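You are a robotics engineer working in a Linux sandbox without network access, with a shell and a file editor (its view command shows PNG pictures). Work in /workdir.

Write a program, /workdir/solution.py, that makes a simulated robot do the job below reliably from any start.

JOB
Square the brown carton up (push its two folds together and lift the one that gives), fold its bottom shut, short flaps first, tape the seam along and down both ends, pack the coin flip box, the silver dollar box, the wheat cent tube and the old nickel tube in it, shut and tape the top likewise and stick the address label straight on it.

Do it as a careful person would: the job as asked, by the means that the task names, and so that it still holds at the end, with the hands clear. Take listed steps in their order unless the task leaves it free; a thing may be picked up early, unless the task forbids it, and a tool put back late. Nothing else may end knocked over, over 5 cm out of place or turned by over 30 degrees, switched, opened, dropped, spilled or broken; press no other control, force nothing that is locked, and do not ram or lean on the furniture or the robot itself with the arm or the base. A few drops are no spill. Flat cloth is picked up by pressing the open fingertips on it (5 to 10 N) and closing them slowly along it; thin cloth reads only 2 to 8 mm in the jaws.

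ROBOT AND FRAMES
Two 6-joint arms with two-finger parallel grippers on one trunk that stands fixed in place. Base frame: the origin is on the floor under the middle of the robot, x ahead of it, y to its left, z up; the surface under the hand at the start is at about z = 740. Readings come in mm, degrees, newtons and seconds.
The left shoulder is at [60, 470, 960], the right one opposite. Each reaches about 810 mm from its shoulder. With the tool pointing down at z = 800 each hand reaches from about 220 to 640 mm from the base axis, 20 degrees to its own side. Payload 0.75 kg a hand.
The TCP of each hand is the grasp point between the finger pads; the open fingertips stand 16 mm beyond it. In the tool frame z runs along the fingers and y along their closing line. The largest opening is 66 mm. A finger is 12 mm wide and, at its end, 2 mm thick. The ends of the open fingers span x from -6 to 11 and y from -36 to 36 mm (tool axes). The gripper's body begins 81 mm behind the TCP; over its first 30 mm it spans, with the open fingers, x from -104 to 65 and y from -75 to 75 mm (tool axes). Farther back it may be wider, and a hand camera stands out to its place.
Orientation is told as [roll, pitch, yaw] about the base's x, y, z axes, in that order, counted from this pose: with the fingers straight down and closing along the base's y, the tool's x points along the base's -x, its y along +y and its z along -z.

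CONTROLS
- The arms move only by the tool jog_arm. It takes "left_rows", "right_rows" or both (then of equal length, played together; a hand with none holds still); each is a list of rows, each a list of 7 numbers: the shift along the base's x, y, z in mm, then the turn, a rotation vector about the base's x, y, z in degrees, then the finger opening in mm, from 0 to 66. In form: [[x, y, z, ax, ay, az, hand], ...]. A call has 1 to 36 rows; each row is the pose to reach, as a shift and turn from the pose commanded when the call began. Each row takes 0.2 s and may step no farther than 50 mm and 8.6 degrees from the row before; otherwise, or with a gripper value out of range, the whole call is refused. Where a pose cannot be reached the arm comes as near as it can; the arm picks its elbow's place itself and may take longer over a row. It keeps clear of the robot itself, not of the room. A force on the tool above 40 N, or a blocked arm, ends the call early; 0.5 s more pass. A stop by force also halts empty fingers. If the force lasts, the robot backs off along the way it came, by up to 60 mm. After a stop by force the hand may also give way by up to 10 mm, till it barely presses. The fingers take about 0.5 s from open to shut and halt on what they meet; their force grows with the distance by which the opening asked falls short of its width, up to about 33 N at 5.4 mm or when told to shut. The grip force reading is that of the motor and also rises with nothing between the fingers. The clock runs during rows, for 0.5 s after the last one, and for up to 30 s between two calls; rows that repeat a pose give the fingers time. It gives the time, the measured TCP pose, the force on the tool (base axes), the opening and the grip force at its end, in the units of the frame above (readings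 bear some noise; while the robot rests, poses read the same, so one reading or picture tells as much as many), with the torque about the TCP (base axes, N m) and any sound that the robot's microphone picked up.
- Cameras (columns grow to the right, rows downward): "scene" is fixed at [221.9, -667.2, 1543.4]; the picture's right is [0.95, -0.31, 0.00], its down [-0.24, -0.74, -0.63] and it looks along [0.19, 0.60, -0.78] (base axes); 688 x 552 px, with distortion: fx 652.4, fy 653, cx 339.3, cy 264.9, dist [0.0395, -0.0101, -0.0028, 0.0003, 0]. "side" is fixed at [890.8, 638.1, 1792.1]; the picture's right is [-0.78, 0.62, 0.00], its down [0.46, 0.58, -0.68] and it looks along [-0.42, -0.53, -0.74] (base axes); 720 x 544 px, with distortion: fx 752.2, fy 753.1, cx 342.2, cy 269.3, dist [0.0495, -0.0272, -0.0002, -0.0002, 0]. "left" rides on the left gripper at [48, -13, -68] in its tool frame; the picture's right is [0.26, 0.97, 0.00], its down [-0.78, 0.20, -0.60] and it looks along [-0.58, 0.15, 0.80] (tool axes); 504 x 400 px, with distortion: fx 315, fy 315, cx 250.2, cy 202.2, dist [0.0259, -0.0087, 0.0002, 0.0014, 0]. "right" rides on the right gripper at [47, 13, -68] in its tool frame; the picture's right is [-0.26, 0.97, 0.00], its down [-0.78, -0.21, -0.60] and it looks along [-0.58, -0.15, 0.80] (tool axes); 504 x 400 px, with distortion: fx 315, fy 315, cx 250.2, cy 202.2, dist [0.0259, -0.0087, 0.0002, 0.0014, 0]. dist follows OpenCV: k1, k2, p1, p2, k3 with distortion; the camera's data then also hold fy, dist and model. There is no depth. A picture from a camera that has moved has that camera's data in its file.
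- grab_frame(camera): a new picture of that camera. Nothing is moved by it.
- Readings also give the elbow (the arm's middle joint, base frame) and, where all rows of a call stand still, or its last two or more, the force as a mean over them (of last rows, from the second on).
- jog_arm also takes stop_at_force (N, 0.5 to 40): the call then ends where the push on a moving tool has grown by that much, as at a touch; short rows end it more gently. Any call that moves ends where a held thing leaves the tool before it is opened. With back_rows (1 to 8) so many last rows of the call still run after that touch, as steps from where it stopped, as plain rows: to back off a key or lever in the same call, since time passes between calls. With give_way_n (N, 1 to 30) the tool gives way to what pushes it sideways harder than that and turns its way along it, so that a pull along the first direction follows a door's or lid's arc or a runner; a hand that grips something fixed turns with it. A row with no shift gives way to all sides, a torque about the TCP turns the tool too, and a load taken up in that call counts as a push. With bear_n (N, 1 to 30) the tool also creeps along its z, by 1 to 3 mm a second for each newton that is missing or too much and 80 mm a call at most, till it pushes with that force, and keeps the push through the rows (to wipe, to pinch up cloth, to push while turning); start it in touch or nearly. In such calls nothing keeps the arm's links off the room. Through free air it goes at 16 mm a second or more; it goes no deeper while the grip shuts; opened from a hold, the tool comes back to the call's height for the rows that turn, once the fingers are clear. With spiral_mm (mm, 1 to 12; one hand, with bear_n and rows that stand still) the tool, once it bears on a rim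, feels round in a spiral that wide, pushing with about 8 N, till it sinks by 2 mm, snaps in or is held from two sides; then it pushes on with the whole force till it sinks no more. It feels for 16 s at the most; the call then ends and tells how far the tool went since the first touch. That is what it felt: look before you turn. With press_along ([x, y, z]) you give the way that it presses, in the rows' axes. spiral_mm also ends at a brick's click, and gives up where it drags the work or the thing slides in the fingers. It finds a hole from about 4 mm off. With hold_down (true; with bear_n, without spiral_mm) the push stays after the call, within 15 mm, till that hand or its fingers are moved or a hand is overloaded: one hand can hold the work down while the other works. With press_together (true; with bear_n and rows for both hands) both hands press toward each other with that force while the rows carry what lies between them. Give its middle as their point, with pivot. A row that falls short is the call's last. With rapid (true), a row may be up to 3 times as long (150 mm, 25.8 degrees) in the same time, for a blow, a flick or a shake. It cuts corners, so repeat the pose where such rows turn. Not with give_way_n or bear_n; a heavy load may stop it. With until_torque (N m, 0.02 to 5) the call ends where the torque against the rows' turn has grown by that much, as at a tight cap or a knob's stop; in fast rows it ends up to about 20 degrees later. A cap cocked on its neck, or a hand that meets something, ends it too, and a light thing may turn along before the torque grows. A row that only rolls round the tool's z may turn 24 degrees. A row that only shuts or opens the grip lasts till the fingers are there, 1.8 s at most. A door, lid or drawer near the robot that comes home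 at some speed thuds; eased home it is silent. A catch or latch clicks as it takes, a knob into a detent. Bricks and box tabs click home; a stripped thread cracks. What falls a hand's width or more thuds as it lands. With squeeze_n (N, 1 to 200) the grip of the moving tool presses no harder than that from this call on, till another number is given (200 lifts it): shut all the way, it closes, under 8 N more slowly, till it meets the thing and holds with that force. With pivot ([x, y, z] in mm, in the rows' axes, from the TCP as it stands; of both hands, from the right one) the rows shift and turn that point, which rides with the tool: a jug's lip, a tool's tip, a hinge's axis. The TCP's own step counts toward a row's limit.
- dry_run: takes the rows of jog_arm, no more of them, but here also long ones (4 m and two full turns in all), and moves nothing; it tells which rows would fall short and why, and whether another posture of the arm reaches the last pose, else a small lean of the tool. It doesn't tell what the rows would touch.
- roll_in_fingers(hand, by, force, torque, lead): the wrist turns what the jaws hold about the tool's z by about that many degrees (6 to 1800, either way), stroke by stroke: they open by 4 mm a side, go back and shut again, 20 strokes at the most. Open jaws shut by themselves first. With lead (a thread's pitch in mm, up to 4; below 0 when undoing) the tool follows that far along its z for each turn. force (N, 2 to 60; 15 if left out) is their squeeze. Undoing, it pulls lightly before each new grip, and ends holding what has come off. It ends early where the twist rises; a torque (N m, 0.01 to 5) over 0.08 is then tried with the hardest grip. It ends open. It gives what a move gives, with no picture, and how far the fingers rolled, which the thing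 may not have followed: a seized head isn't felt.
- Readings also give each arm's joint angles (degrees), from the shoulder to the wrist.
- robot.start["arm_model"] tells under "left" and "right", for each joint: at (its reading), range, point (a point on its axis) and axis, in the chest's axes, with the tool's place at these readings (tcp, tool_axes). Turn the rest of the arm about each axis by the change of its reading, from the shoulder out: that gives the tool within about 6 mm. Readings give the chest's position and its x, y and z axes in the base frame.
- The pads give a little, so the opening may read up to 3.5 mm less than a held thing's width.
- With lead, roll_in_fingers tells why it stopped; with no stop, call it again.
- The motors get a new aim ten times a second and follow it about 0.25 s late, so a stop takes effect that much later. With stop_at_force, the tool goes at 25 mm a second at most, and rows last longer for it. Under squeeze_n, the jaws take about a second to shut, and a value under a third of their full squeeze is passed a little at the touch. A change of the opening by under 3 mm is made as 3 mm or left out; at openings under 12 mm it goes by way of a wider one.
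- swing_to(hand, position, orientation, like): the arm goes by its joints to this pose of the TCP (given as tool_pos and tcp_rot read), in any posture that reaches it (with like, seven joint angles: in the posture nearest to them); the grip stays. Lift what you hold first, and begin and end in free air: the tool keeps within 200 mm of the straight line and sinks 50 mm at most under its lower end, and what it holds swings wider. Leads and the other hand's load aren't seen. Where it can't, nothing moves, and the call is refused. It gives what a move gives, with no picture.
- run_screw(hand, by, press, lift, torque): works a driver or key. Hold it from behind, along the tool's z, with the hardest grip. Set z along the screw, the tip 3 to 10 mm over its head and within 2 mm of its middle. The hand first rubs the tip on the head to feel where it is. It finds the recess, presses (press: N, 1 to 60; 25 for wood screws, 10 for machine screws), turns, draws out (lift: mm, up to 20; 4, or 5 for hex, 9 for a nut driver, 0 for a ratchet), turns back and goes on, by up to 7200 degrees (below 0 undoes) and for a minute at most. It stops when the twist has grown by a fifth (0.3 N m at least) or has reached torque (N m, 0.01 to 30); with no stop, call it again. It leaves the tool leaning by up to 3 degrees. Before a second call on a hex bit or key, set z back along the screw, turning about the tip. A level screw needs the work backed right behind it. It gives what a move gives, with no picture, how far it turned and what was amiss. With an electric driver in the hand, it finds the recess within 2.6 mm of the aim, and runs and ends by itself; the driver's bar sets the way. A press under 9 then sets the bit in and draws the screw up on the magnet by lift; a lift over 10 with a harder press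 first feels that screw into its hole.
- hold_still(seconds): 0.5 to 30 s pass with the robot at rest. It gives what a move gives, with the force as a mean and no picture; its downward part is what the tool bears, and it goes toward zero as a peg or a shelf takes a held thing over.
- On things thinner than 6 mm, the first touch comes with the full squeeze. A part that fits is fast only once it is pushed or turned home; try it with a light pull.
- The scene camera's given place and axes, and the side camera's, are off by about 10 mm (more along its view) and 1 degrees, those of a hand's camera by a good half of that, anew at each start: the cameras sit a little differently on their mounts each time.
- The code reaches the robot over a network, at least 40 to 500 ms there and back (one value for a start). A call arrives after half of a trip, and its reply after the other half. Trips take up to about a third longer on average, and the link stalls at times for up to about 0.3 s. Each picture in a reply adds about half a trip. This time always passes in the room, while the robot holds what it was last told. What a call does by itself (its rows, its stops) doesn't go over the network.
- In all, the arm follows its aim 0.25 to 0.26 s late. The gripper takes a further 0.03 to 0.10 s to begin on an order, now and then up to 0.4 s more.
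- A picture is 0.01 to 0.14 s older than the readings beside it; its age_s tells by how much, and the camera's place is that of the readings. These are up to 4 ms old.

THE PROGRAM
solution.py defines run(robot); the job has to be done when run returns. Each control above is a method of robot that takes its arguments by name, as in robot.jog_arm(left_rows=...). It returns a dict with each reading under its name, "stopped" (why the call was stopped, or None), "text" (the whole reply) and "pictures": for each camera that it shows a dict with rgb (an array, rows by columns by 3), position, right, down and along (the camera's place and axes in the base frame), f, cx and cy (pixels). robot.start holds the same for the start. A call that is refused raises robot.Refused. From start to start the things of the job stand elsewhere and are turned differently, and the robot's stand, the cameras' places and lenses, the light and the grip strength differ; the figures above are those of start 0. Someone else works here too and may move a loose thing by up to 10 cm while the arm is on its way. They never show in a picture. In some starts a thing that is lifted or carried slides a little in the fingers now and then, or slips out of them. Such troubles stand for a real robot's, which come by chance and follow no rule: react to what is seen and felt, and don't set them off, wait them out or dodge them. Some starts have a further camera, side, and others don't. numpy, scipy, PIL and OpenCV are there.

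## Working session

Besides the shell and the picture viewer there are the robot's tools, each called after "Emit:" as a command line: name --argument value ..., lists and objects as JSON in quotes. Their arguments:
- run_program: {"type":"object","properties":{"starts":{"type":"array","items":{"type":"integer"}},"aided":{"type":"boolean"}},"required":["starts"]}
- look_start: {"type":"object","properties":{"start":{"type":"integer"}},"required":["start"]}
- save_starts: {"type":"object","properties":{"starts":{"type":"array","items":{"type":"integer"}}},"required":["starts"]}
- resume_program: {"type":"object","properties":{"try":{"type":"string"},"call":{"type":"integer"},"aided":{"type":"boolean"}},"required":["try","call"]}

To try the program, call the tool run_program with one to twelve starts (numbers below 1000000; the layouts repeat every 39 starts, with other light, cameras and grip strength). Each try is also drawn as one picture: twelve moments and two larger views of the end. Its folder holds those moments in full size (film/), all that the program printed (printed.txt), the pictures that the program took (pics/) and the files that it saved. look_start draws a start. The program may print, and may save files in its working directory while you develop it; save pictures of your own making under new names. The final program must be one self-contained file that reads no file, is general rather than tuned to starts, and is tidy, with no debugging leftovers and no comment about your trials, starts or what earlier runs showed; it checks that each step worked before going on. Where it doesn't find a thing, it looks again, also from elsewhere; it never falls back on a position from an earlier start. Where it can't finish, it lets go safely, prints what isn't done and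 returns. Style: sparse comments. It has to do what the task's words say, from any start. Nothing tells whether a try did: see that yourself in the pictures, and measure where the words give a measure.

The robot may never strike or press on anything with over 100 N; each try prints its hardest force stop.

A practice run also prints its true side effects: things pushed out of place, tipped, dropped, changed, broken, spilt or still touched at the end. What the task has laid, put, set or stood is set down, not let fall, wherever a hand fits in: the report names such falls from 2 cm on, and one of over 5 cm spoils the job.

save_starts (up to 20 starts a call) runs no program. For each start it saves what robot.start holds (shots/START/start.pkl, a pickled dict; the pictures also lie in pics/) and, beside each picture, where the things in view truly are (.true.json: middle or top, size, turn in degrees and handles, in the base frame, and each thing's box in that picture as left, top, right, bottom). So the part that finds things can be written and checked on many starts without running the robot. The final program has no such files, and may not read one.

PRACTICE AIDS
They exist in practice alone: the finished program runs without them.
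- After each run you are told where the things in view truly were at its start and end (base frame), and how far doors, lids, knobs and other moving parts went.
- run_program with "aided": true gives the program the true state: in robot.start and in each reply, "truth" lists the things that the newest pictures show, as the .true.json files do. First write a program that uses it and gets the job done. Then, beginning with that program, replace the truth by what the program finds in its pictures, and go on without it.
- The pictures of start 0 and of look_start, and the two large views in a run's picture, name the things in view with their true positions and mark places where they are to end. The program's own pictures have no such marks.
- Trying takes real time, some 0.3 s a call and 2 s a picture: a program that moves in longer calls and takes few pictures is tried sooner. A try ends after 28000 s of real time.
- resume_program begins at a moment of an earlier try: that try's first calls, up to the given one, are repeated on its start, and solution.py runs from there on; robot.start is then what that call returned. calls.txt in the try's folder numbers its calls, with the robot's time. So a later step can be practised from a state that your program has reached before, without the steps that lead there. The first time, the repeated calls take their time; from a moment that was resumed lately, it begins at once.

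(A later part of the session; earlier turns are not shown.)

Emit:
run_program --starts '[77,100,74,123,128,132,133,136,137]' --aided true

```text
start 77: the program ran to its end; ended at 693 s after 289 calls; force stops 0; side effects: none; picture: runs/106_start77/film.png
truly, at the start (base frame, mm): brown carton middle [437.0, -20.0, 742.0], turned -68.0 degrees; coin flip box middle [312.0, 366.0, 768.0], turned 110.0 degrees; brown carton inside top [398.0, -36.0, 818.0], turned -68.0 degrees; silver dollar box middle [398.0, 398.0, 761.0], turned 110.0 degrees; wheat cent tube middle [402.0, 246.0, 762.0], turned 110.0 degrees; old nickel tube middle [381.0, 302.0, 762.0], turned 110.0 degrees; address label middle [583.0, 251.0, 815.0], turned -56.0 degrees; brown carton left bottom flap middle [347.0, -19.0, 748.0], turned to 0.0 degrees (shut 90.0, open 0.0); brown carton front bottom flap middle [357.0, -53.0, 742.0], turned to 0.0 degrees (shut 90.0, open 0.0); brown carton left wall middle [423.0, 12.0, 748.0], turned to 2.0 degrees (shut 90.0, open 0.0); brown carton left top flap middle [500.0, 43.0, 748.0], turned to 0.0 degrees (shut 90.0, open 0.0); brown carton back bottom flap middle [413.0, -192.0, 751.0], turned to 0.0 degrees (shut 90.0, open 0.0); brown carton front top flap middle [517.0, 12.0, 742.0], turned to 0.0 degrees (shut 90.0, open 0.0); goods board middle [374.0, 323.0, 744.0], turned 110.0 degrees; brown carton back wall middle [493.0, -159.0, 751.0], turned to 178.0 degrees (shut 90.0, open 0.0); brown carton right wall middle [507.0, -192.0, 744.0], turned to 2.0 degrees (shut 90.0, open 0.0)
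truly, at the end (base frame, mm): brown carton middle [468.0, -89.0, 864.0], turned 126.0 degrees; coin flip box middle [312.0, 366.0, 768.0], turned 110.0 degrees; brown carton inside top [406.0, -134.0, 906.0], turned 126.0 degrees; silver dollar box middle [398.0, 398.0, 761.0], turned 110.0 degrees; wheat cent tube middle [402.0, 246.0, 762.0], turned 110.0 degrees; old nickel tube middle [381.0, 302.0, 762.0], turned 110.0 degrees; address label middle [583.0, 251.0, 815.0], turned -56.0 degrees; brown carton right bottom flap middle [360.0, -73.0, 908.0], turned to 90.0 degrees (shut 90.0, open 0.0); brown carton right wall middle [339.0, -42.0, 864.0], turned to 88.3 degrees (shut 90.0, open 0.0); brown carton back bottom flap middle [372.0, -153.0, 912.0], turned to 90.1 degrees (shut 90.0, open 0.0); brown carton front bottom flap middle [437.0, -111.0, 912.0], turned to 90.3 degrees (shut 90.0, open 0.0); brown carton back wall middle [341.0, -176.0, 864.0], turned to 91.7 degrees (shut 90.0, open 0.0); brown carton right top flap middle [339.0, -42.0, 782.0], turned to -0.0 degrees (shut 90.0, open 0.0); brown carton left bottom flap middle [448.0, -191.0, 908.0], turned to 90.5 degrees (shut 90.0, open 0.0); brown carton back top flap middle [341.0, -175.0, 778.0], turned to 0.2 degrees (shut 90.0, open 0.0); brown carton front top flap middle [467.0, -89.0, 778.0], turned to 1.0 degrees (shut 90.0, open 0.0)
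truly, parts that move: brown carton left bottom flap turns from 90 (shut) to 0 (open) degrees: 0 at the start, -0.8 to 154.4 on the way, 90.5 at the end; brown carton front bottom flap turns from 90 (shut) to 0 (open) degrees: 0 at the start, -1.2 to 90.3 on the way, 90.3 at the end; brown carton left wall turns from 90 (shut) to 0 (open) degrees: 2 at the start, 2 to 135 on the way, 88.3 at the end; brown carton left top flap turns from 90 (shut) to 0 (open) degrees: 0 at the start, 0 to 0 on the way, 0 at the end; brown carton back bottom flap turns from 90 (shut) to 0 (open) degrees: 0 at the start, -1.6 to 90.4 on the way, 90.1 at the end; brown carton front top flap turns from 90 (shut) to 0 (open) degrees: 0 at the start, 0 to 1.5 on the way, 1 at the end; brown carton back wall turns from 90 (shut) to 0 (open) degrees: 178 at the start, 45 to 178 on the way, 91.7 at the end; brown carton right wall turns from 90 (shut) to 0 (open) degrees: 2 at the start, 2 to 135 on the way, 88.3 at the end

start 100: the program ran to its end; ended at 683 s after 297 calls; force stops 0; side effects: none; picture: runs/106_start100/film.png
truly, at the start (base frame, mm): brown carton middle [432.0, -71.0, 742.0], turned -91.0 degrees; coin flip box middle [382.0, 232.0, 768.0], turned -88.0 degrees; brown carton inside top [390.0, -70.0, 818.0], turned -91.0 degrees; silver dollar box middle [290.0, 229.0, 761.0], turned -88.0 degrees; wheat cent tube middle [334.0, 374.0, 762.0], turned -88.0 degrees; old nickel tube middle [336.0, 314.0, 762.0], turned -88.0 degrees; address label middle [572.0, 190.0, 815.0], turned -110.0 degrees; goods board middle [336.0, 292.0, 744.0], turned -88.0 degrees; brown carton left bottom flap middle [350.0, -34.0, 748.0], turned to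 0.0 degrees (shut 90.0, open 0.0); brown carton front bottom flap middle [346.0, -69.0, 742.0], turned to 0.1 degrees (shut 90.0, open 0.0); brown carton left wall middle [433.0, -36.0, 748.0], turned to 2.0 degrees (shut 90.0, open 0.0); brown carton back bottom flap middle [343.0, -219.0, 751.0], turned to 0.0 degrees (shut 90.0, open 0.0); brown carton back wall middle [429.0, -221.0, 751.0], turned to 178.0 degrees (shut 90.0, open 0.0); brown carton right bottom flap middle [346.0, -254.0, 744.0], turned to -0.0 degrees (shut 90.0, open 0.0); brown carton left top flap middle [515.0, -38.0, 748.0], turned to 0.0 degrees (shut 90.0, open 0.0); brown carton front top flap middle [518.0, -73.0, 742.0], turned to 0.1 degrees (shut 90.0, open 0.0)
truly, at the end (base frame, mm): brown carton middle [482.0, -91.0, 864.0], turned 130.0 degrees; coin flip box middle [382.0, 232.0, 768.0], turned -88.0 degrees; brown carton inside top [423.0, -140.0, 906.0], turned 130.0 degrees; silver dollar box middle [290.0, 229.0, 761.0], turned -88.0 degrees; wheat cent tube middle [334.0, 374.0, 762.0], turned -88.0 degrees; old nickel tube middle [336.0, 314.0, 762.0], turned -88.0 degrees; address label middle [572.0, 190.0, 815.0], turned -110.0 degrees; brown carton right bottom flap middle [373.0, -82.0, 908.0], turned to 90.0 degrees (shut 90.0, open 0.0); brown carton right wall middle [350.0, -52.0, 864.0], turned to 87.4 degrees (shut 90.0, open 0.0); brown carton back bottom flap middle [389.0, -160.0, 912.0], turned to 90.1 degrees (shut 90.0, open 0.0); brown carton front bottom flap middle [453.0, -116.0, 912.0], turned to 90.3 degrees (shut 90.0, open 0.0); brown carton back wall middle [360.0, -184.0, 864.0], turned to 92.6 degrees (shut 90.0, open 0.0); brown carton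 right top flap middle [350.0, -51.0, 782.0], turned to -0.0 degrees (shut 90.0, open 0.0); brown carton left bottom flap middle [469.0, -194.0, 908.0], turned to 90.0 degrees (shut 90.0, open 0.0); brown carton back top flap middle [360.0, -184.0, 778.0], turned to -0.1 degrees (shut 90.0, open 0.0); brown carton front top flap middle [482.0, -92.0, 778.0], turned to 1.2 degrees (shut 90.0, open 0.0)
truly, parts that move: brown carton left bottom flap turns from 90 (shut) to 0 (open) degrees: 0 at the start, 0 to 154.1 on the way, 90 at the end; brown carton front bottom flap turns from 90 (shut) to 0 (open) degrees: 0.1 at the start, -0.7 to 90.3 on the way, 90.3 at the end; brown carton left wall turns from 90 (shut) to 0 (open) degrees: 2 at the start, 2 to 135 on the way, 87.4 at the end; brown carton back bottom flap turns from 90 (shut) to 0 (open) degrees: 0 at the start, -1.8 to 90.3 on the way, 90.1 at the end; brown carton back wall turns from 90 (shut) to 0 (open) degrees: 178 at the start, 45 to 178 on the way, 92.6 at the end; brown carton right bottom flap turns from 90 (shut) to 0 (open) degrees: -0 at the start, -0 to 153.1 on the way, 90 at the end; brown carton left top flap turns from 90 (shut) to 0 (open) degrees: 0 at the start, 0 to 0 on the way, 0 at the end; brown carton front top flap turns from 90 (shut) to 0 (open) degrees: 0.1 at the start, 0.1 to 1.3 on the way, 1.2 at the end

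start 74: the program ran to its end; ended at 1265 s after 524 calls; force stops 0; side effects: none; picture: runs/106_start74/film.png
truly, at the start (base frame, mm): brown carton middle [451.0, -81.0, 742.0], turned -84.0 degrees; coin flip box middle [325.0, 411.0, 768.0], turned 77.0 degrees; brown carton inside top [409.0, -86.0, 818.0], turned -84.0 degrees; silver dollar box middle [414.0, 390.0, 761.0], turned 77.0 degrees; wheat cent tube middle [334.0, 261.0, 762.0], turned 77.0 degrees; old nickel tube middle [348.0, 320.0, 762.0], turned 77.0 degrees; address label middle [576.0, 206.0, 815.0], turned -99.0 degrees; brown carton left bottom flap middle [365.0, -55.0, 748.0], turned to 0.0 degrees (shut 90.0, open 0.0); brown carton front bottom flap middle [365.0, -91.0, 742.0], turned to 0.0 degrees (shut 90.0, open 0.0); brown carton left wall middle [447.0, -46.0, 748.0], turned to 2.0 degrees (shut 90.0, open 0.0); brown carton left top flap middle [529.0, -37.0, 748.0], turned to 0.0 degrees (shut 90.0, open 0.0); brown carton front top flap middle [536.0, -71.0, 742.0], turned to 0.0 degrees (shut 90.0, open 0.0); brown carton back bottom flap middle [382.0, -240.0, 751.0], turned to 0.0 degrees (shut 90.0, open 0.0); goods board middle [353.0, 341.0, 744.0], turned 77.0 degrees; brown carton back wall middle [467.0, -230.0, 751.0], turned to 178.0 degrees (shut 90.0, open 0.0); brown carton right bottom flap middle [390.0, -274.0, 744.0], turned to -0.0 degrees (shut 90.0, open 0.0)
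truly, at the end (base frame, mm): brown carton middle [378.0, -198.0, 790.0], turned 130.0 degrees; address label middle [418.0, -160.0, 840.0], turned -139.0 degrees; red tape gun middle [477.0, -442.0, 769.0], turned 20.0 degrees; goods board middle [353.0, 341.0, 744.0], turned 77.0 degrees; brown carton left top flap middle [484.0, -204.0, 834.0], turned to 90.0 degrees (shut 90.0, open 0.0); brown carton front top flap middle [407.0, -173.0, 838.0], turned to 90.3 degrees (shut 90.0, open 0.0); brown carton left wall middle [509.0, -233.0, 790.0], turned to 89.6 degrees (shut 90.0, open 0.0); label feeder middle [602.0, 202.0, 777.0], turned -99.0 degrees
truly, parts that move: brown carton left bottom flap turns from 90 (shut) to 0 (open) degrees: 0 at the start, -3.3 to 155.1 on the way, 89.7 at the end; brown carton front bottom flap turns from 90 (shut) to 0 (open) degrees: 0 at the start, -1.3 to 90.4 on the way, 90 at the end; brown carton left wall turns from 90 (shut) to 0 (open) degrees: 2 at the start, 2 to 135 on the way, 89.6 at the end; brown carton left top flap turns from 90 (shut) to 0 (open) degrees: 0 at the start, -3.4 to 139.7 on the way, 90 at the end; brown carton front top flap turns from 90 (shut) to 0 (open) degrees: 0 at the start, 0 to 90.4 on the way, 90.3 at the end; brown carton back bottom flap turns from 90 (shut) to 0 (open) degrees: 0 at the start, -1.6 to 90.4 on the way, 90 at the end; brown carton back wall turns from 90 (shut) to 0 (open) degrees: 178 at the start, 45 to 178 on the way, 90.4 at the end; brown carton right bottom flap turns from 90 (shut) to 0 (open) degrees: -0 at the start, -1.4 to 136.4 on the way, 89.7 at the end

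start 123: the program ran to its end; ended at 1565 s after 668 calls; force stops 0; side effects: none; picture: runs/106_start123/film.png
truly, at the start (base frame, mm): brown carton middle [470.0, -42.0, 742.0], turned -72.0 degrees; coin flip box middle [482.0, 223.0, 768.0], turned -87.0 degrees; brown carton inside top [430.0, -55.0, 818.0], turned -72.0 degrees; silver dollar box middle [390.0, 219.0, 761.0], turned -87.0 degrees; wheat cent tube middle [432.0, 365.0, 762.0], turned -87.0 degrees; old nickel tube middle [435.0, 305.0, 762.0], turned -87.0 degrees; address label middle [595.0, 262.0, 815.0], turned -70.0 degrees; brown carton left bottom flap middle [380.0, -34.0, 748.0], turned to 0.0 degrees (shut 90.0, open 0.0); brown carton front bottom flap middle [388.0, -68.0, 742.0], turned to 0.0 degrees (shut 90.0, open 0.0); brown carton left wall middle [459.0, -8.0, 748.0], turned to 2.0 degrees (shut 90.0, open 0.0); brown carton back bottom flap middle [434.0, -211.0, 751.0], turned to 0.0 degrees (shut 90.0, open 0.0); brown carton back wall middle [516.0, -184.0, 751.0], turned to 178.0 degrees (shut 90.0, open 0.0); goods board middle [435.0, 283.0, 744.0], turned -87.0 degrees; brown carton left top flap middle [537.0, 17.0, 748.0], turned to 0.0 degrees (shut 90.0, open 0.0); brown carton front top flap middle [552.0, -15.0, 742.0], turned to 0.0 degrees (shut 90.0, open 0.0); brown carton back top flap middle [598.0, -157.0, 751.0], turned to 0.0 degrees (shut 90.0, open 0.0)
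truly, at the end (base frame, mm): brown carton middle [376.0, -210.0, 790.0], turned 124.0 degrees; address label middle [418.0, -177.0, 840.0], turned -145.0 degrees; red tape gun middle [499.0, -453.0, 769.0], turned -13.0 degrees; goods board middle [435.0, 283.0, 744.0], turned -87.0 degrees; brown carton left top flap middle [480.0, -227.0, 834.0], turned to 90.0 degrees (shut 90.0, open 0.0); brown carton front top flap middle [407.0, -188.0, 838.0], turned to 90.3 degrees (shut 90.0, open 0.0); brown carton left wall middle [502.0, -259.0, 790.0], turned to 89.4 degrees (shut 90.0, open 0.0); label feeder middle [620.0, 271.0, 777.0], turned -70.0 degrees
truly, parts that move: brown carton left bottom flap turns from 90 (shut) to 0 (open) degrees: 0 at the start, -1.4 to 148.2 on the way, 89.7 at the end; brown carton front bottom flap turns from 90 (shut) to 0 (open) degrees: 0 at the start, -2.4 to 90.3 on the way, 90 at the end; brown carton left wall turns from 90 (shut) to 0 (open) degrees: 2 at the start, 2 to 135 on the way, 89.4 at the end; brown carton back bottom flap turns from 90 (shut) to 0 (open) degrees: 0 at the start, -1.7 to 90.3 on the way, 90 at the end; brown carton back wall turns from 90 (shut) to 0 (open) degrees: 178 at the start, 45 to 178 on the way, 90.6 at the end; brown carton left top flap turns from 90 (shut) to 0 (open) degrees: 0 at the start, -2.3 to 139.7 on the way, 90 at the end; brown carton front top flap turns from 90 (shut) to 0 (open) degrees: 0 at the start, -0.7 to 90.4 on the way, 90.3 at the end; brown carton back top flap turns from 90 (shut) to 0 (open) degrees: 0 at the start, -4 to 90.4 on the way, 90.1 at the end

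start 128: the program ran to its end; ended at 639 s after 272 calls; force stops 0; side effects: none; picture: runs/106_start128/film.png
truly, at the start (base frame, mm): brown carton middle [437.0, -107.0, 742.0], turned -106.0 degrees; coin flip box middle [395.0, 122.0, 768.0], turned -110.0 degrees; brown carton inside top [397.0, -95.0, 818.0], turned -106.0 degrees; silver dollar box middle [309.0, 154.0, 761.0], turned -110.0 degrees; wheat cent tube middle [404.0, 272.0, 762.0], turned -110.0 degrees; old nickel tube middle [383.0, 216.0, 762.0], turned -110.0 degrees; address label middle [563.0, 202.0, 815.0], turned -104.0 degrees; brown carton left bottom flap middle [368.0, -51.0, 748.0], turned to 0.0 degrees (shut 90.0, open 0.0); brown carton front bottom flap middle [354.0, -83.0, 742.0], turned to 0.0 degrees (shut 90.0, open 0.0); brown carton back bottom flap middle [313.0, -228.0, 751.0], turned to 0.0 degrees (shut 90.0, open 0.0); goods board middle [375.0, 195.0, 744.0], turned -110.0 degrees; brown carton left wall middle [447.0, -73.0, 748.0], turned to 2.0 degrees (shut 90.0, open 0.0); brown carton right bottom flap middle [308.0, -262.0, 744.0], turned to -0.0 degrees (shut 90.0, open 0.0); brown carton back wall middle [396.0, -251.0, 751.0], turned to 178.0 degrees (shut 90.0, open 0.0); brown carton right wall middle [387.0, -285.0, 744.0], turned to 2.0 degrees (shut 90.0, open 0.0); brown carton left top flap middle [526.0, -96.0, 748.0], turned to 0.0 degrees (shut 90.0, open 0.0)
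truly, at the end (base frame, mm): brown carton middle [488.0, -102.0, 864.0], turned 127.0 degrees; coin flip box middle [395.0, 122.0, 768.0], turned -110.0 degrees; brown carton inside top [427.0, -149.0, 906.0], turned 127.0 degrees; silver dollar box middle [309.0, 154.0, 761.0], turned -110.0 degrees; wheat cent tube middle [404.0, 272.0, 762.0], turned -110.0 degrees; old nickel tube middle [383.0, 216.0, 762.0], turned -110.0 degrees; address label middle [563.0, 202.0, 815.0], turned -104.0 degrees; brown carton right bottom flap middle [379.0, -88.0, 908.0], turned to 90.0 degrees (shut 90.0, open 0.0); brown carton right wall middle [357.0, -57.0, 864.0], turned to 87.5 degrees (shut 90.0, open 0.0); brown carton back bottom flap middle [392.0, -167.0, 912.0], turned to 90.1 degrees (shut 90.0, open 0.0); brown carton front bottom flap middle [458.0, -125.0, 912.0], turned to 90.3 degrees (shut 90.0, open 0.0); brown carton back wall middle [362.0, -190.0, 864.0], turned to 92.5 degrees (shut 90.0, open 0.0); brown carton right top flap middle [358.0, -57.0, 782.0], turned to -0.0 degrees (shut 90.0, open 0.0); brown carton left bottom flap middle [471.0, -204.0, 908.0], turned to 90.2 degrees (shut 90.0, open 0.0); brown carton back top flap middle [362.0, -189.0, 778.0], turned to 0.9 degrees (shut 90.0, open 0.0); brown carton front top flap middle [488.0, -102.0, 778.0], turned to 0.3 degrees (shut 90.0, open 0.0)
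truly, parts that move: brown carton left bottom flap turns from 90 (shut) to 0 (open) degrees: 0 at the start, -1.3 to 153.5 on the way, 90.2 at the end; brown carton front bottom flap turns from 90 (shut) to 0 (open) degrees: 0 at the start, 0 to 90.3 on the way, 90.3 at the end; brown carton back bottom flap turns from 90 (shut) to 0 (open) degrees: 0 at the start, -1.6 to 90.3 on the way, 90.1 at the end; brown carton left wall turns from 90 (shut) to 0 (open) degrees: 2 at the start, 2 to 135 on the way, 87.5 at the end; brown carton right bottom flap turns from 90 (shut) to 0 (open) degrees: -0 at the start, -0.5 to 152.1 on the way, 90 at the end; brown carton back wall turns from 90 (shut) to 0 (open) degrees: 178 at the start, 45 to 178 on the way, 92.5 at the end; brown carton right wall turns from 90 (shut) to 0 (open) degrees: 2 at the start, 2 to 135 on the way, 87.5 at the end; brown carton left top flap turns from 90 (shut) to 0 (open) degrees: 0 at the start, 0 to 0 on the way, -0 at the end

start 132: the program ran to its end; ended at 379 s after 154 calls; force stops 0; side effects: none; picture: runs/106_start132/film.png
truly, at the start (base frame, mm): brown carton middle [389.0, -46.0, 742.0], turned -81.0 degrees; coin flip box middle [361.0, 391.0, 768.0], turned 66.0 degrees; brown carton inside top [347.0, -52.0, 818.0], turned -81.0 degrees; silver dollar box middle [445.0, 353.0, 761.0], turned 66.0 degrees; wheat cent tube middle [341.0, 242.0, 762.0], turned 66.0 degrees; old nickel tube middle [366.0, 296.0, 762.0], turned 66.0 degrees; address label middle [588.0, 249.0, 815.0], turned -109.0 degrees; brown carton left bottom flap middle [302.0, -24.0, 748.0], turned to 0.0 degrees (shut 90.0, open 0.0); brown carton left wall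 middle [384.0, -11.0, 748.0], turned to 2.0 degrees (shut 90.0, open 0.0); brown carton front bottom flap middle [304.0, -59.0, 742.0], turned to 0.0 degrees (shut 90.0, open 0.0); brown carton left top flap middle [465.0, 1.0, 748.0], turned to 0.0 degrees (shut 90.0, open 0.0); brown carton front top flap middle [474.0, -33.0, 742.0], turned to 0.0 degrees (shut 90.0, open 0.0); brown carton back wall middle [412.0, -194.0, 751.0], turned to 178.0 degrees (shut 90.0, open 0.0); brown carton back bottom flap middle [326.0, -207.0, 751.0], turned to 0.0 degrees (shut 90.0, open 0.0); brown carton right bottom flap middle [336.0, -241.0, 744.0], turned to -0.0 degrees (shut 90.0, open 0.0); brown carton back top flap middle [497.0, -181.0, 751.0], turned to 0.0 degrees (shut 90.0, open 0.0)
truly, at the end (base frame, mm): brown carton middle [362.0, -175.0, 864.0], turned -38.0 degrees; coin flip box middle [361.0, 391.0, 768.0], turned 66.0 degrees; brown carton inside top [409.0, -114.0, 906.0], turned -38.0 degrees; silver dollar box middle [445.0, 353.0, 761.0], turned 66.0 degrees; wheat cent tube middle [341.0, 242.0, 762.0], turned 66.0 degrees; old nickel tube middle [366.0, 296.0, 762.0], turned 66.0 degrees; address label middle [588.0, 249.0, 815.0], turned -109.0 degrees; brown carton front bottom flap middle [362.0, -175.0, 950.0], turned to -1.4 degrees (shut 90.0, open 0.0); brown carton left bottom flap middle [324.0, -47.0, 946.0], turned to 0.0 degrees (shut 90.0, open 0.0); brown carton back bottom flap middle [462.0, -57.0, 950.0], turned to -1.1 degrees (shut 90.0, open 0.0); brown carton left wall middle [324.0, -47.0, 864.0], turned to 87.4 degrees (shut 90.0, open 0.0); brown carton right bottom flap middle [474.0, -162.0, 924.0], turned to 66.3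 degrees (shut 90.0, open 0.0); brown carton back wall middle [462.0, -57.0, 864.0], turned to 92.6 degrees (shut 90.0, open 0.0); brown carton right wall middle [500.0, -185.0, 864.0], turned to 87.4 degrees (shut 90.0, open 0.0); brown carton front top flap middle [363.0, -174.0, 778.0], turned to 1.0 degrees (shut 90.0, open 0.0); brown carton left top flap middle [324.0, -47.0, 782.0], turned to 0.0 degrees (shut 90.0, open 0.0)
truly, parts that move: brown carton left bottom flap turns from 90 (shut) to 0 (open) degrees: 0 at the start, 0 to 0 on the way, 0 at the end; brown carton left wall turns from 90 (shut) to 0 (open) degrees: 2 at the start, 2 to 135 on the way, 87.4 at the end; brown carton front bottom flap turns from 90 (shut) to 0 (open) degrees: 0 at the start, -1.9 to 0.1 on the way, -1.4 at the end; brown carton left top flap turns from 90 (shut) to 0 (open) degrees: 0 at the start, 0 to 0 on the way, 0 at the end; brown carton front top flap turns from 90 (shut) to 0 (open) degrees: 0 at the start, 0 to 1.1 on the way, 1 at the end; brown carton back wall turns from 90 (shut) to 0 (open) degrees: 178 at the start, 45 to 178 on the way, 92.6 at the end; brown carton back bottom flap turns from 90 (shut) to 0 (open) degrees: 0 at the start, -1.2 to 2 on the way, -1.1 at the end; brown carton right bottom flap turns from 90 (shut) to 0 (open) degrees: -0 at the start, -3 to 69.2 on the way, 66.3 at the end

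start 133: the program ran to its end; ended at 1232 s after 517 calls; force stops 0; side effects: none; picture: runs/106_start133/film.png
truly, at the start (base frame, mm): brown carton middle [502.0, -216.0, 742.0], turned -90.0 degrees; coin flip box middle [338.0, 142.0, 768.0], turned 119.0 degrees; brown carton inside top [460.0, -216.0, 818.0], turned -90.0 degrees; silver dollar box middle [418.0, 186.0, 761.0], turned 119.0 degrees; wheat cent tube middle [445.0, 37.0, 762.0], turned 119.0 degrees; old nickel tube middle [416.0, 89.0, 762.0], turned 119.0 degrees; address label middle [609.0, 70.0, 815.0], turned -56.0 degrees; goods board middle [406.0, 109.0, 744.0], turned 119.0 degrees; brown carton left bottom flap middle [420.0, -182.0, 748.0], turned to 0.0 degrees (shut 90.0, open 0.0); brown carton front bottom flap middle [416.0, -217.0, 742.0], turned to 0.0 degrees (shut 90.0, open 0.0); label feeder middle [631.0, 84.0, 777.0], turned -56.0 degrees; brown carton left wall middle [502.0, -181.0, 748.0], turned to 2.0 degrees (shut 90.0, open 0.0); brown carton back bottom flap middle [417.0, -367.0, 751.0], turned to 0.0 degrees (shut 90.0, open 0.0); brown carton back wall middle [504.0, -366.0, 751.0], turned to 178.0 degrees (shut 90.0, open 0.0); brown carton right bottom flap middle [421.0, -402.0, 744.0], turned to -0.0 degrees (shut 90.0, open 0.0); brown carton left top flap middle [584.0, -180.0, 748.0], turned to 0.0 degrees (shut 90.0, open 0.0)
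truly, at the end (base frame, mm): brown carton middle [358.0, -233.0, 790.0], turned 124.0 degrees; address label middle [402.0, -203.0, 840.0], turned -145.0 degrees; red tape gun middle [518.0, -573.0, 769.0], turned 13.0 degrees; brown carton left top flap middle [463.0, -250.0, 834.0], turned to 90.0 degrees (shut 90.0, open 0.0); brown carton front top flap middle [390.0, -212.0, 838.0], turned to 90.3 degrees (shut 90.0, open 0.0); brown carton left wall middle [485.0, -282.0, 790.0], turned to 89.3 degrees (shut 90.0, open 0.0); brown carton back top flap middle [453.0, -167.0, 838.0], turned to 90.1 degrees (shut 90.0, open 0.0)
truly, parts that move: brown carton left bottom flap turns from 90 (shut) to 0 (open) degrees: 0 at the start, -1.6 to 134.7 on the way, 89.7 at the end; brown carton front bottom flap turns from 90 (shut) to 0 (open) degrees: 0 at the start, -1.2 to 90.3 on the way, 90 at the end; brown carton left wall turns from 90 (shut) to 0 (open) degrees: 2 at the start, 2 to 135 on the way, 89.3 at the end; brown carton back bottom flap turns from 90 (shut) to 0 (open) degrees: 0 at the start, -1.6 to 90.3 on the way, 90 at the end; brown carton back wall turns from 90 (shut) to 0 (open) degrees: 178 at the start, 45 to 178 on the way, 90.7 at the end; brown carton right bottom flap turns from 90 (shut) to 0 (open) degrees: -0 at the start, -1.9 to 152.9 on the way, 89.7 at the end; brown carton left top flap turns from 90 (shut) to 0 (open) degrees: 0 at the start, -1.4 to 139.7 on the way, 90 at the end; brown carton front top flap turns from 90 (shut) to 0 (open) degrees: 0 at the start, 0 to 90.4 on the way, 90.3 at the end

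start 136: the program ran to its end; ended at 1298 s after 580 calls; force stops 0; side effects: none; picture: runs/106_start136/film.png
truly, at the start (base frame, mm): brown carton middle [430.0, -134.0, 742.0], turned -114.0 degrees; coin flip box middle [309.0, 228.0, 768.0], turned 96.0 degrees; brown carton inside top [391.0, -117.0, 818.0], turned -114.0 degrees; silver dollar box middle [400.0, 238.0, 761.0], turned 96.0 degrees; wheat cent tube middle [368.0, 90.0, 762.0], turned 96.0 degrees; old nickel tube middle [361.0, 150.0, 762.0], turned 96.0 degrees; address label middle [576.0, 163.0, 815.0], turned -98.0 degrees; brown carton front bottom flap middle [351.0, -99.0, 742.0], turned to 0.0 degrees (shut 90.0, open 0.0); brown carton back bottom flap middle [290.0, -235.0, 751.0], turned to 0.0 degrees (shut 90.0, open 0.0); goods board middle [359.0, 171.0, 744.0], turned 96.0 degrees; brown carton left bottom flap middle [369.0, -68.0, 748.0], turned to 0.0 degrees (shut 90.0, open 0.0); brown carton back wall middle [369.0, -271.0, 751.0], turned to 178.0 degrees (shut 90.0, open 0.0); brown carton left wall middle [444.0, -102.0, 748.0], turned to 2.0 degrees (shut 90.0, open 0.0); brown carton right bottom flap middle [279.0, -269.0, 744.0], turned to -0.0 degrees (shut 90.0, open 0.0); brown carton right wall middle [354.0, -303.0, 744.0], turned to 2.0 degrees (shut 90.0, open 0.0); brown carton left top flap middle [519.0, -135.0, 748.0], turned to 0.0 degrees (shut 90.0, open 0.0)
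truly, at the end (base frame, mm): brown carton middle [379.0, -208.0, 790.0], turned 125.0 degrees; address label middle [576.0, 163.0, 815.0], turned -98.0 degrees; brown carton right top flap middle [400.0, -103.0, 834.0], turned to 90.0 degrees (shut 90.0, open 0.0); brown carton front top flap middle [411.0, -186.0, 838.0], turned to 90.3 degrees (shut 90.0, open 0.0); brown carton right wall middle [378.0, -72.0, 790.0], turned to 89.5 degrees (shut 90.0, open 0.0); brown carton back top flap middle [474.0, -141.0, 838.0], turned to 90.3 degrees (shut 90.0, open 0.0); brown carton left top flap middle [484.0, -225.0, 834.0], turned to 90.0 degrees (shut 90.0, open 0.0); brown carton back wall middle [505.0, -120.0, 790.0], turned to 90.5 degrees (shut 90.0, open 0.0); brown carton back bottom flap middle [474.0, -141.0, 742.0], turned to 90.0 degrees (shut 90.0, open 0.0); brown carton left wall middle [506.0, -256.0, 790.0], turned to 89.5 degrees (shut 90.0, open 0.0); red tape gun middle [447.0, -537.0, 769.0], turned 19.0 degrees; goods board middle [359.0, 171.0, 744.0], turned 96.0 degrees; label feeder middle [601.0, 159.0, 777.0], turned -98.0 degrees; carton leaflet middle [729.0, -159.0, 873.0], turned -93.0 degrees
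truly, parts that move: brown carton front bottom flap turns from 90 (shut) to 0 (open) degrees: 0 at the start, -1.3 to 90.3 on the way, 90 at the end; brown carton back bottom flap turns from 90 (shut) to 0 (open) degrees: 0 at the start, -1.7 to 90.4 on the way, 90 at the end; brown carton left bottom flap turns from 90 (shut) to 0 (open) degrees: 0 at the start, -0.8 to 153.6 on the way, 89.7 at the end; brown carton back wall turns from 90 (shut) to 0 (open) degrees: 178 at the start, 45 to 178 on the way, 90.5 at the end; brown carton left wall turns from 90 (shut) to 0 (open) degrees: 2 at the start, 2 to 135 on the way, 89.5 at the end; brown carton right bottom flap turns from 90 (shut) to 0 (open) degrees: -0 at the start, -1.2 to 153.6 on the way, 89.7 at the end; brown carton right wall turns from 90 (shut) to 0 (open) degrees: 2 at the start, 2 to 135 on the way, 89.5 at the end; brown carton left top flap turns from 90 (shut) to 0 (open) degrees: 0 at the start, -3.4 to 139.7 on the way, 90 at the end

start 137: the program ran to its end; ended at 1429 s after 568 calls; force stops 0; side effects: none; picture: runs/106_start137/film.png
truly, at the start (base frame, mm): brown carton middle [447.0, -16.0, 742.0], turned -120.0 degrees; coin flip box middle [314.0, 232.0, 768.0], turned -172.0 degrees; brown carton inside top [410.0, 5.0, 818.0], turned -120.0 degrees; silver dollar box middle [301.0, 324.0, 761.0], turned -172.0 degrees; wheat cent tube middle [450.0, 296.0, 762.0], turned -172.0 degrees; old nickel tube middle [391.0, 288.0, 762.0], turned -172.0 degrees; address label middle [548.0, 247.0, 815.0], turned -81.0 degrees; brown carton back bottom flap middle [297.0, -103.0, 751.0], turned to 0.0 degrees (shut 90.0, open 0.0); brown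 carton front bottom flap middle [372.0, 27.0, 742.0], turned to 0.0 degrees (shut 90.0, open 0.0); brown carton left bottom flap middle [392.0, 56.0, 748.0], turned to 0.0 degrees (shut 90.0, open 0.0); brown carton back wall middle [373.0, -146.0, 751.0], turned to 178.0 degrees (shut 90.0, open 0.0); brown carton left wall middle [464.0, 15.0, 748.0], turned to 2.0 degrees (shut 90.0, open 0.0); goods board middle [369.0, 285.0, 744.0], turned -172.0 degrees; brown carton back top flap middle [448.0, -189.0, 751.0], turned to 0.0 degrees (shut 90.0, open 0.0); brown carton front top flap middle [522.0, -58.0, 742.0], turned to 0.0 degrees (shut 90.0, open 0.0); brown carton left top flap middle [536.0, -26.0, 748.0], turned to 0.0 degrees (shut 90.0, open 0.0)
truly, at the end (base frame, mm): brown carton middle [372.0, -196.0, 790.0], turned 130.0 degrees; address label middle [548.0, 247.0, 815.0], turned -81.0 degrees; brown carton right top flap middle [383.0, -90.0, 834.0], turned to 90.2 degrees (shut 90.0, open 0.0); brown carton right wall middle [359.0, -61.0, 790.0], turned to 89.5 degrees (shut 90.0, open 0.0); brown carton back top flap middle [460.0, -121.0, 838.0], turned to 90.3 degrees (shut 90.0, open 0.0); brown carton front top flap middle [401.0, -172.0, 838.0], turned to 90.3 degrees (shut 90.0, open 0.0); brown carton back wall middle [489.0, -96.0, 790.0], turned to 90.5 degrees (shut 90.0, open 0.0); brown carton left top flap middle [478.0, -203.0, 834.0], turned to 90.1 degrees (shut 90.0, open 0.0); brown carton left wall middle [503.0, -232.0, 790.0], turned to 89.5 degrees (shut 90.0, open 0.0); red tape gun middle [447.0, -426.0, 769.0], turned 20.0 degrees; goods board middle [369.0, 285.0, 744.0], turned -172.0 degrees; carton leaflet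 middle [739.0, -110.0, 873.0], turned -88.0 degrees; label feeder middle [574.0, 251.0, 777.0], turned -81.0 degrees
truly, parts that move: brown carton back bottom flap turns from 90 (shut) to 0 (open) degrees: 0 at the start, -2.6 to 90.3 on the way, 90 at the end; brown carton front bottom flap turns from 90 (shut) to 0 (open) degrees: 0 at the start, 0 to 90.3 on the way, 90 at the end; brown carton left bottom flap turns from 90 (shut) to 0 (open) degrees: 0 at the start, -3.9 to 154.8 on the way, 89.7 at the end; brown carton back wall turns from 90 (shut) to 0 (open) degrees: 178 at the start, 45 to 178 on the way, 90.5 at the end; brown carton left wall turns from 90 (shut) to 0 (open) degrees: 2 at the start, 2 to 135 on the way, 89.5 at the end; brown carton back top flap turns from 90 (shut) to 0 (open) degrees: 0 at the start, -4.3 to 90.5 on the way, 90.3 at the end; brown carton front top flap turns from 90 (shut) to 0 (open) degrees: 0 at the start, 0 to 90.5 on the way, 90.3 at the end; brown carton left top flap turns from 90 (shut) to 0 (open) degrees: 0 at the start, -4.1 to 140 on the way, 90.1 at the end
```

```bash
cd /workdir; ls runs | tail -12; for n in 77 100 128; do echo "=== $n"; tail -25 runs/106_start$n/out.txt | cut -c1-260; done
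```

```text
103_start56
104_start74
105_start74
106_start100
106_start123
106_start128
106_start132
106_start133
106_start136
106_start137
106_start74
106_start77
=== 77
  tape [78. 86. 85. 87. 87. 86. 87. 85. 86. 85. 83. 84. 85. 85. 84. 87. 85. 87. 85. 84. 86.]
  tape [7. 2. 1. 1.]
#229 box [ 404.6 -131.5  125.9   93.6   85.7   88.1   72.2   66.1] m19 true l90(-1,1,0) r90(2,1,0) n90(3,3,0) f90(-2,-1,0)
  TROUBLE shut_long_flaps the flap is not between the fingers
#247 box [ 404.5 -131.4  125.9   93.6   85.2   88.1   72.4   66.6] m19 true l90(-1,1,0) r90(3,1,0) n90(4,3,0) f90(-2,-1,0)
  TROUBLE shut_long_flaps the flap is not between the fingers
#265 box [ 404.4 -131.   125.9   93.9   84.9   86.8   72.6   66.7] m19 true l90(-0,1,0) r90(3,1,0) n90(4,3,0) f90(-2,-1,0)
  TROUBLE shut_long_flaps the flap is not between the fingers
#283 box [ 404.5 -131.5  126.    93.6   86.    87.5   72.3   65.9] m19 true l90(-1,0,0) r90(3,1,0) n90(3,3,0) f90(-2,-1,0)
  TROUBLE shut_long_flaps the flap is not between the fingers
save(str(i)); say(f'== {i} {step.__name__} done, real {time.time()-t0:.0f}')
                    ~~~~^^
  File "/workdir/dev/sol.py", line 2182, in close
    self.attempt(self.hold_seam if held else self.shut_long_flaps, tries=4, then=self.look_again)
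    ~~~~~~~~~~~~^^^^^^^^^^^^^^^^^^^^^^^^^^^^^^^^^^^^^^^^^^^^^^^^^^^^^^^^^^^^^^^^^^^^^^^^^^^^^^^^^
  File "/workdir/dev/sol.py", line 1835, in attempt
    return step(*arguments)
  File "/workdir/dev/sol.py", line 2054, in shut_long_flaps
    self.pinch(left, pinch)
    ~~~~~~~~~~^^^^^^^^^^^^^
  File "/workdir/dev/sol.py", line 1878, in pinch
    raise Failed('the flap is not between the fingers')
sol.Failed: the flap is not between the fingers

doubts [] times {'swing_to': [7.0, 5.0, 6.0, 0.0], 'jog_arm': [190.0, 580.0, 686.0, 461.0], 'grab_frame': [92.0, 77.0, 0.0, 0.0]}
=== 100
  tape [97. 85. 84. 84. 84. 83. 86. 86. 85. 85. 84. 84. 85. 84. 85. 86. 89. 89. 86. 85. 85.]
  tape [0. 1. 3. 4.]
#230 box [ 418.9 -137.6  129.5   92.8   85.3   89.5   97.2   67.8] m21 true l90(0,-1,0) r90(3,-1,0) n90(2,0,0) f90(1,-3,0)
  TROUBLE shut_long_flaps the flap is not between the fingers
#251 box [ 418.7 -137.6  129.6   91.5   87.    86.6   95.3   68. ] m21 true l90(0,-2,0) r90(3,-1,0) n90(0,-0,0) f90(3,-3,0)
  TROUBLE shut_long_flaps the flap is not between the fingers
#269 box [ 418.3 -136.9  129.6   92.1   86.9   84.9   93.6   68. ] m20 true l90(1,-1,0) r90(4,-1,0) n90(2,0,0) f90(3,-3,0)
  TROUBLE shut_long_flaps the flap is not between the fingers
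#288 box [ 419.  -136.8  128.8   91.7   87.5   85.4   96.    68.2] m21 true l90(1,1,0) r90(4,-2,0) n90(2,1,0) f90(2,-3,0)
  TROUBLE shut_long_flaps the flap is not between the fingers
save(str(i)); say(f'== {i} {step.__name__} done, real {time.time()-t0:.0f}')
                    ~~~~^^
  File "/workdir/dev/sol.py", line 2182, in close
    self.attempt(self.hold_seam if held else self.shut_long_flaps, tries=4, then=self.look_again)
    ~~~~~~~~~~~~^^^^^^^^^^^^^^^^^^^^^^^^^^^^^^^^^^^^^^^^^^^^^^^^^^^^^^^^^^^^^^^^^^^^^^^^^^^^^^^^^
  File "/workdir/dev/sol.py", line 1835, in attempt
    return step(*arguments)
  File "/workdir/dev/sol.py", line 2054, in shut_long_flaps
    self.pinch(left, pinch)
    ~~~~~~~~~~^^^^^^^^^^^^^
  File "/workdir/dev/sol.py", line 1878, in pinch
    raise Failed('the flap is not between the fingers')
sol.Failed: the flap is not between the fingers

doubts [] times {'swing_to': [7.0, 5.0, 6.0, 0.0], 'jog_arm': [194.0, 605.0, 677.0, 459.0], 'grab_frame': [96.0, 76.0, 0.0, 0.0]}
=== 128
  tape [100.  87.  86.  87.  89.  88.  87.  85.  85.  87.  86.  87.  86.  86.  86.  88.  87.  87.  87.  86.  86.]
  tape [4. 1. 2. 3.]
#210 box [ 421.6 -152.4  126.7   93.3   86.3   96.    93.4   67. ] m20 true l90(-4,-6,0) r90(-2,-7,0) n90(-1,-5,0) f90(-5,-8,0)
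  TROUBLE shut_long_flaps the flap is not between the fingers
#228 box [ 421.5 -152.1  126.    93.2   85.8   98.2   90.5   67.3] m20 true l90(-4,-5,0) r90(-1,-8,0) n90(-0,-4,0) f90(-6,-8,0)
  TROUBLE shut_long_flaps the flap is not between the fingers
#247 box [ 421.7 -151.4  126.3   92.8   91.7   99.4   89.3   67.4] m21 true l90(-4,-5,0) r90(-1,-7,0) n90(-1,-4,0) f90(-4,-8,0)
  TROUBLE shut_long_flaps the flap is not between the fingers
#265 box [ 421.7 -151.7  126.1   92.9   90.4   99.3   89.9   67.8] m21 true l90(-4,-4,0) r90(-1,-8,0) n90(-0,-4,0) f90(-5,-8,0)
  TROUBLE shut_long_flaps the flap is not between the fingers
save(str(i)); say(f'== {i} {step.__name__} done, real {time.time()-t0:.0f}')
                    ~~~~^^
  File "/workdir/dev/sol.py", line 2182, in close
    self.attempt(self.hold_seam if held else self.shut_long_flaps, tries=4, then=self.look_again)
    ~~~~~~~~~~~~^^^^^^^^^^^^^^^^^^^^^^^^^^^^^^^^^^^^^^^^^^^^^^^^^^^^^^^^^^^^^^^^^^^^^^^^^^^^^^^^^
  File "/workdir/dev/sol.py", line 1835, in attempt
    return step(*arguments)
  File "/workdir/dev/sol.py", line 2054, in shut_long_flaps
    self.pinch(left, pinch)
    ~~~~~~~~~~^^^^^^^^^^^^^
  File "/workdir/dev/sol.py", line 1878, in pinch
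    raise Failed('the flap is not between the fingers')
sol.Failed: the flap is not between the fingers

doubts [] times {'swing_to': [6.0, 4.0, 5.0, 0.0], 'jog_arm': [181.0, 484.0, 634.0, 432.0], 'grab_frame': [85.0, 61.0, 0.0, 0.0]}
```

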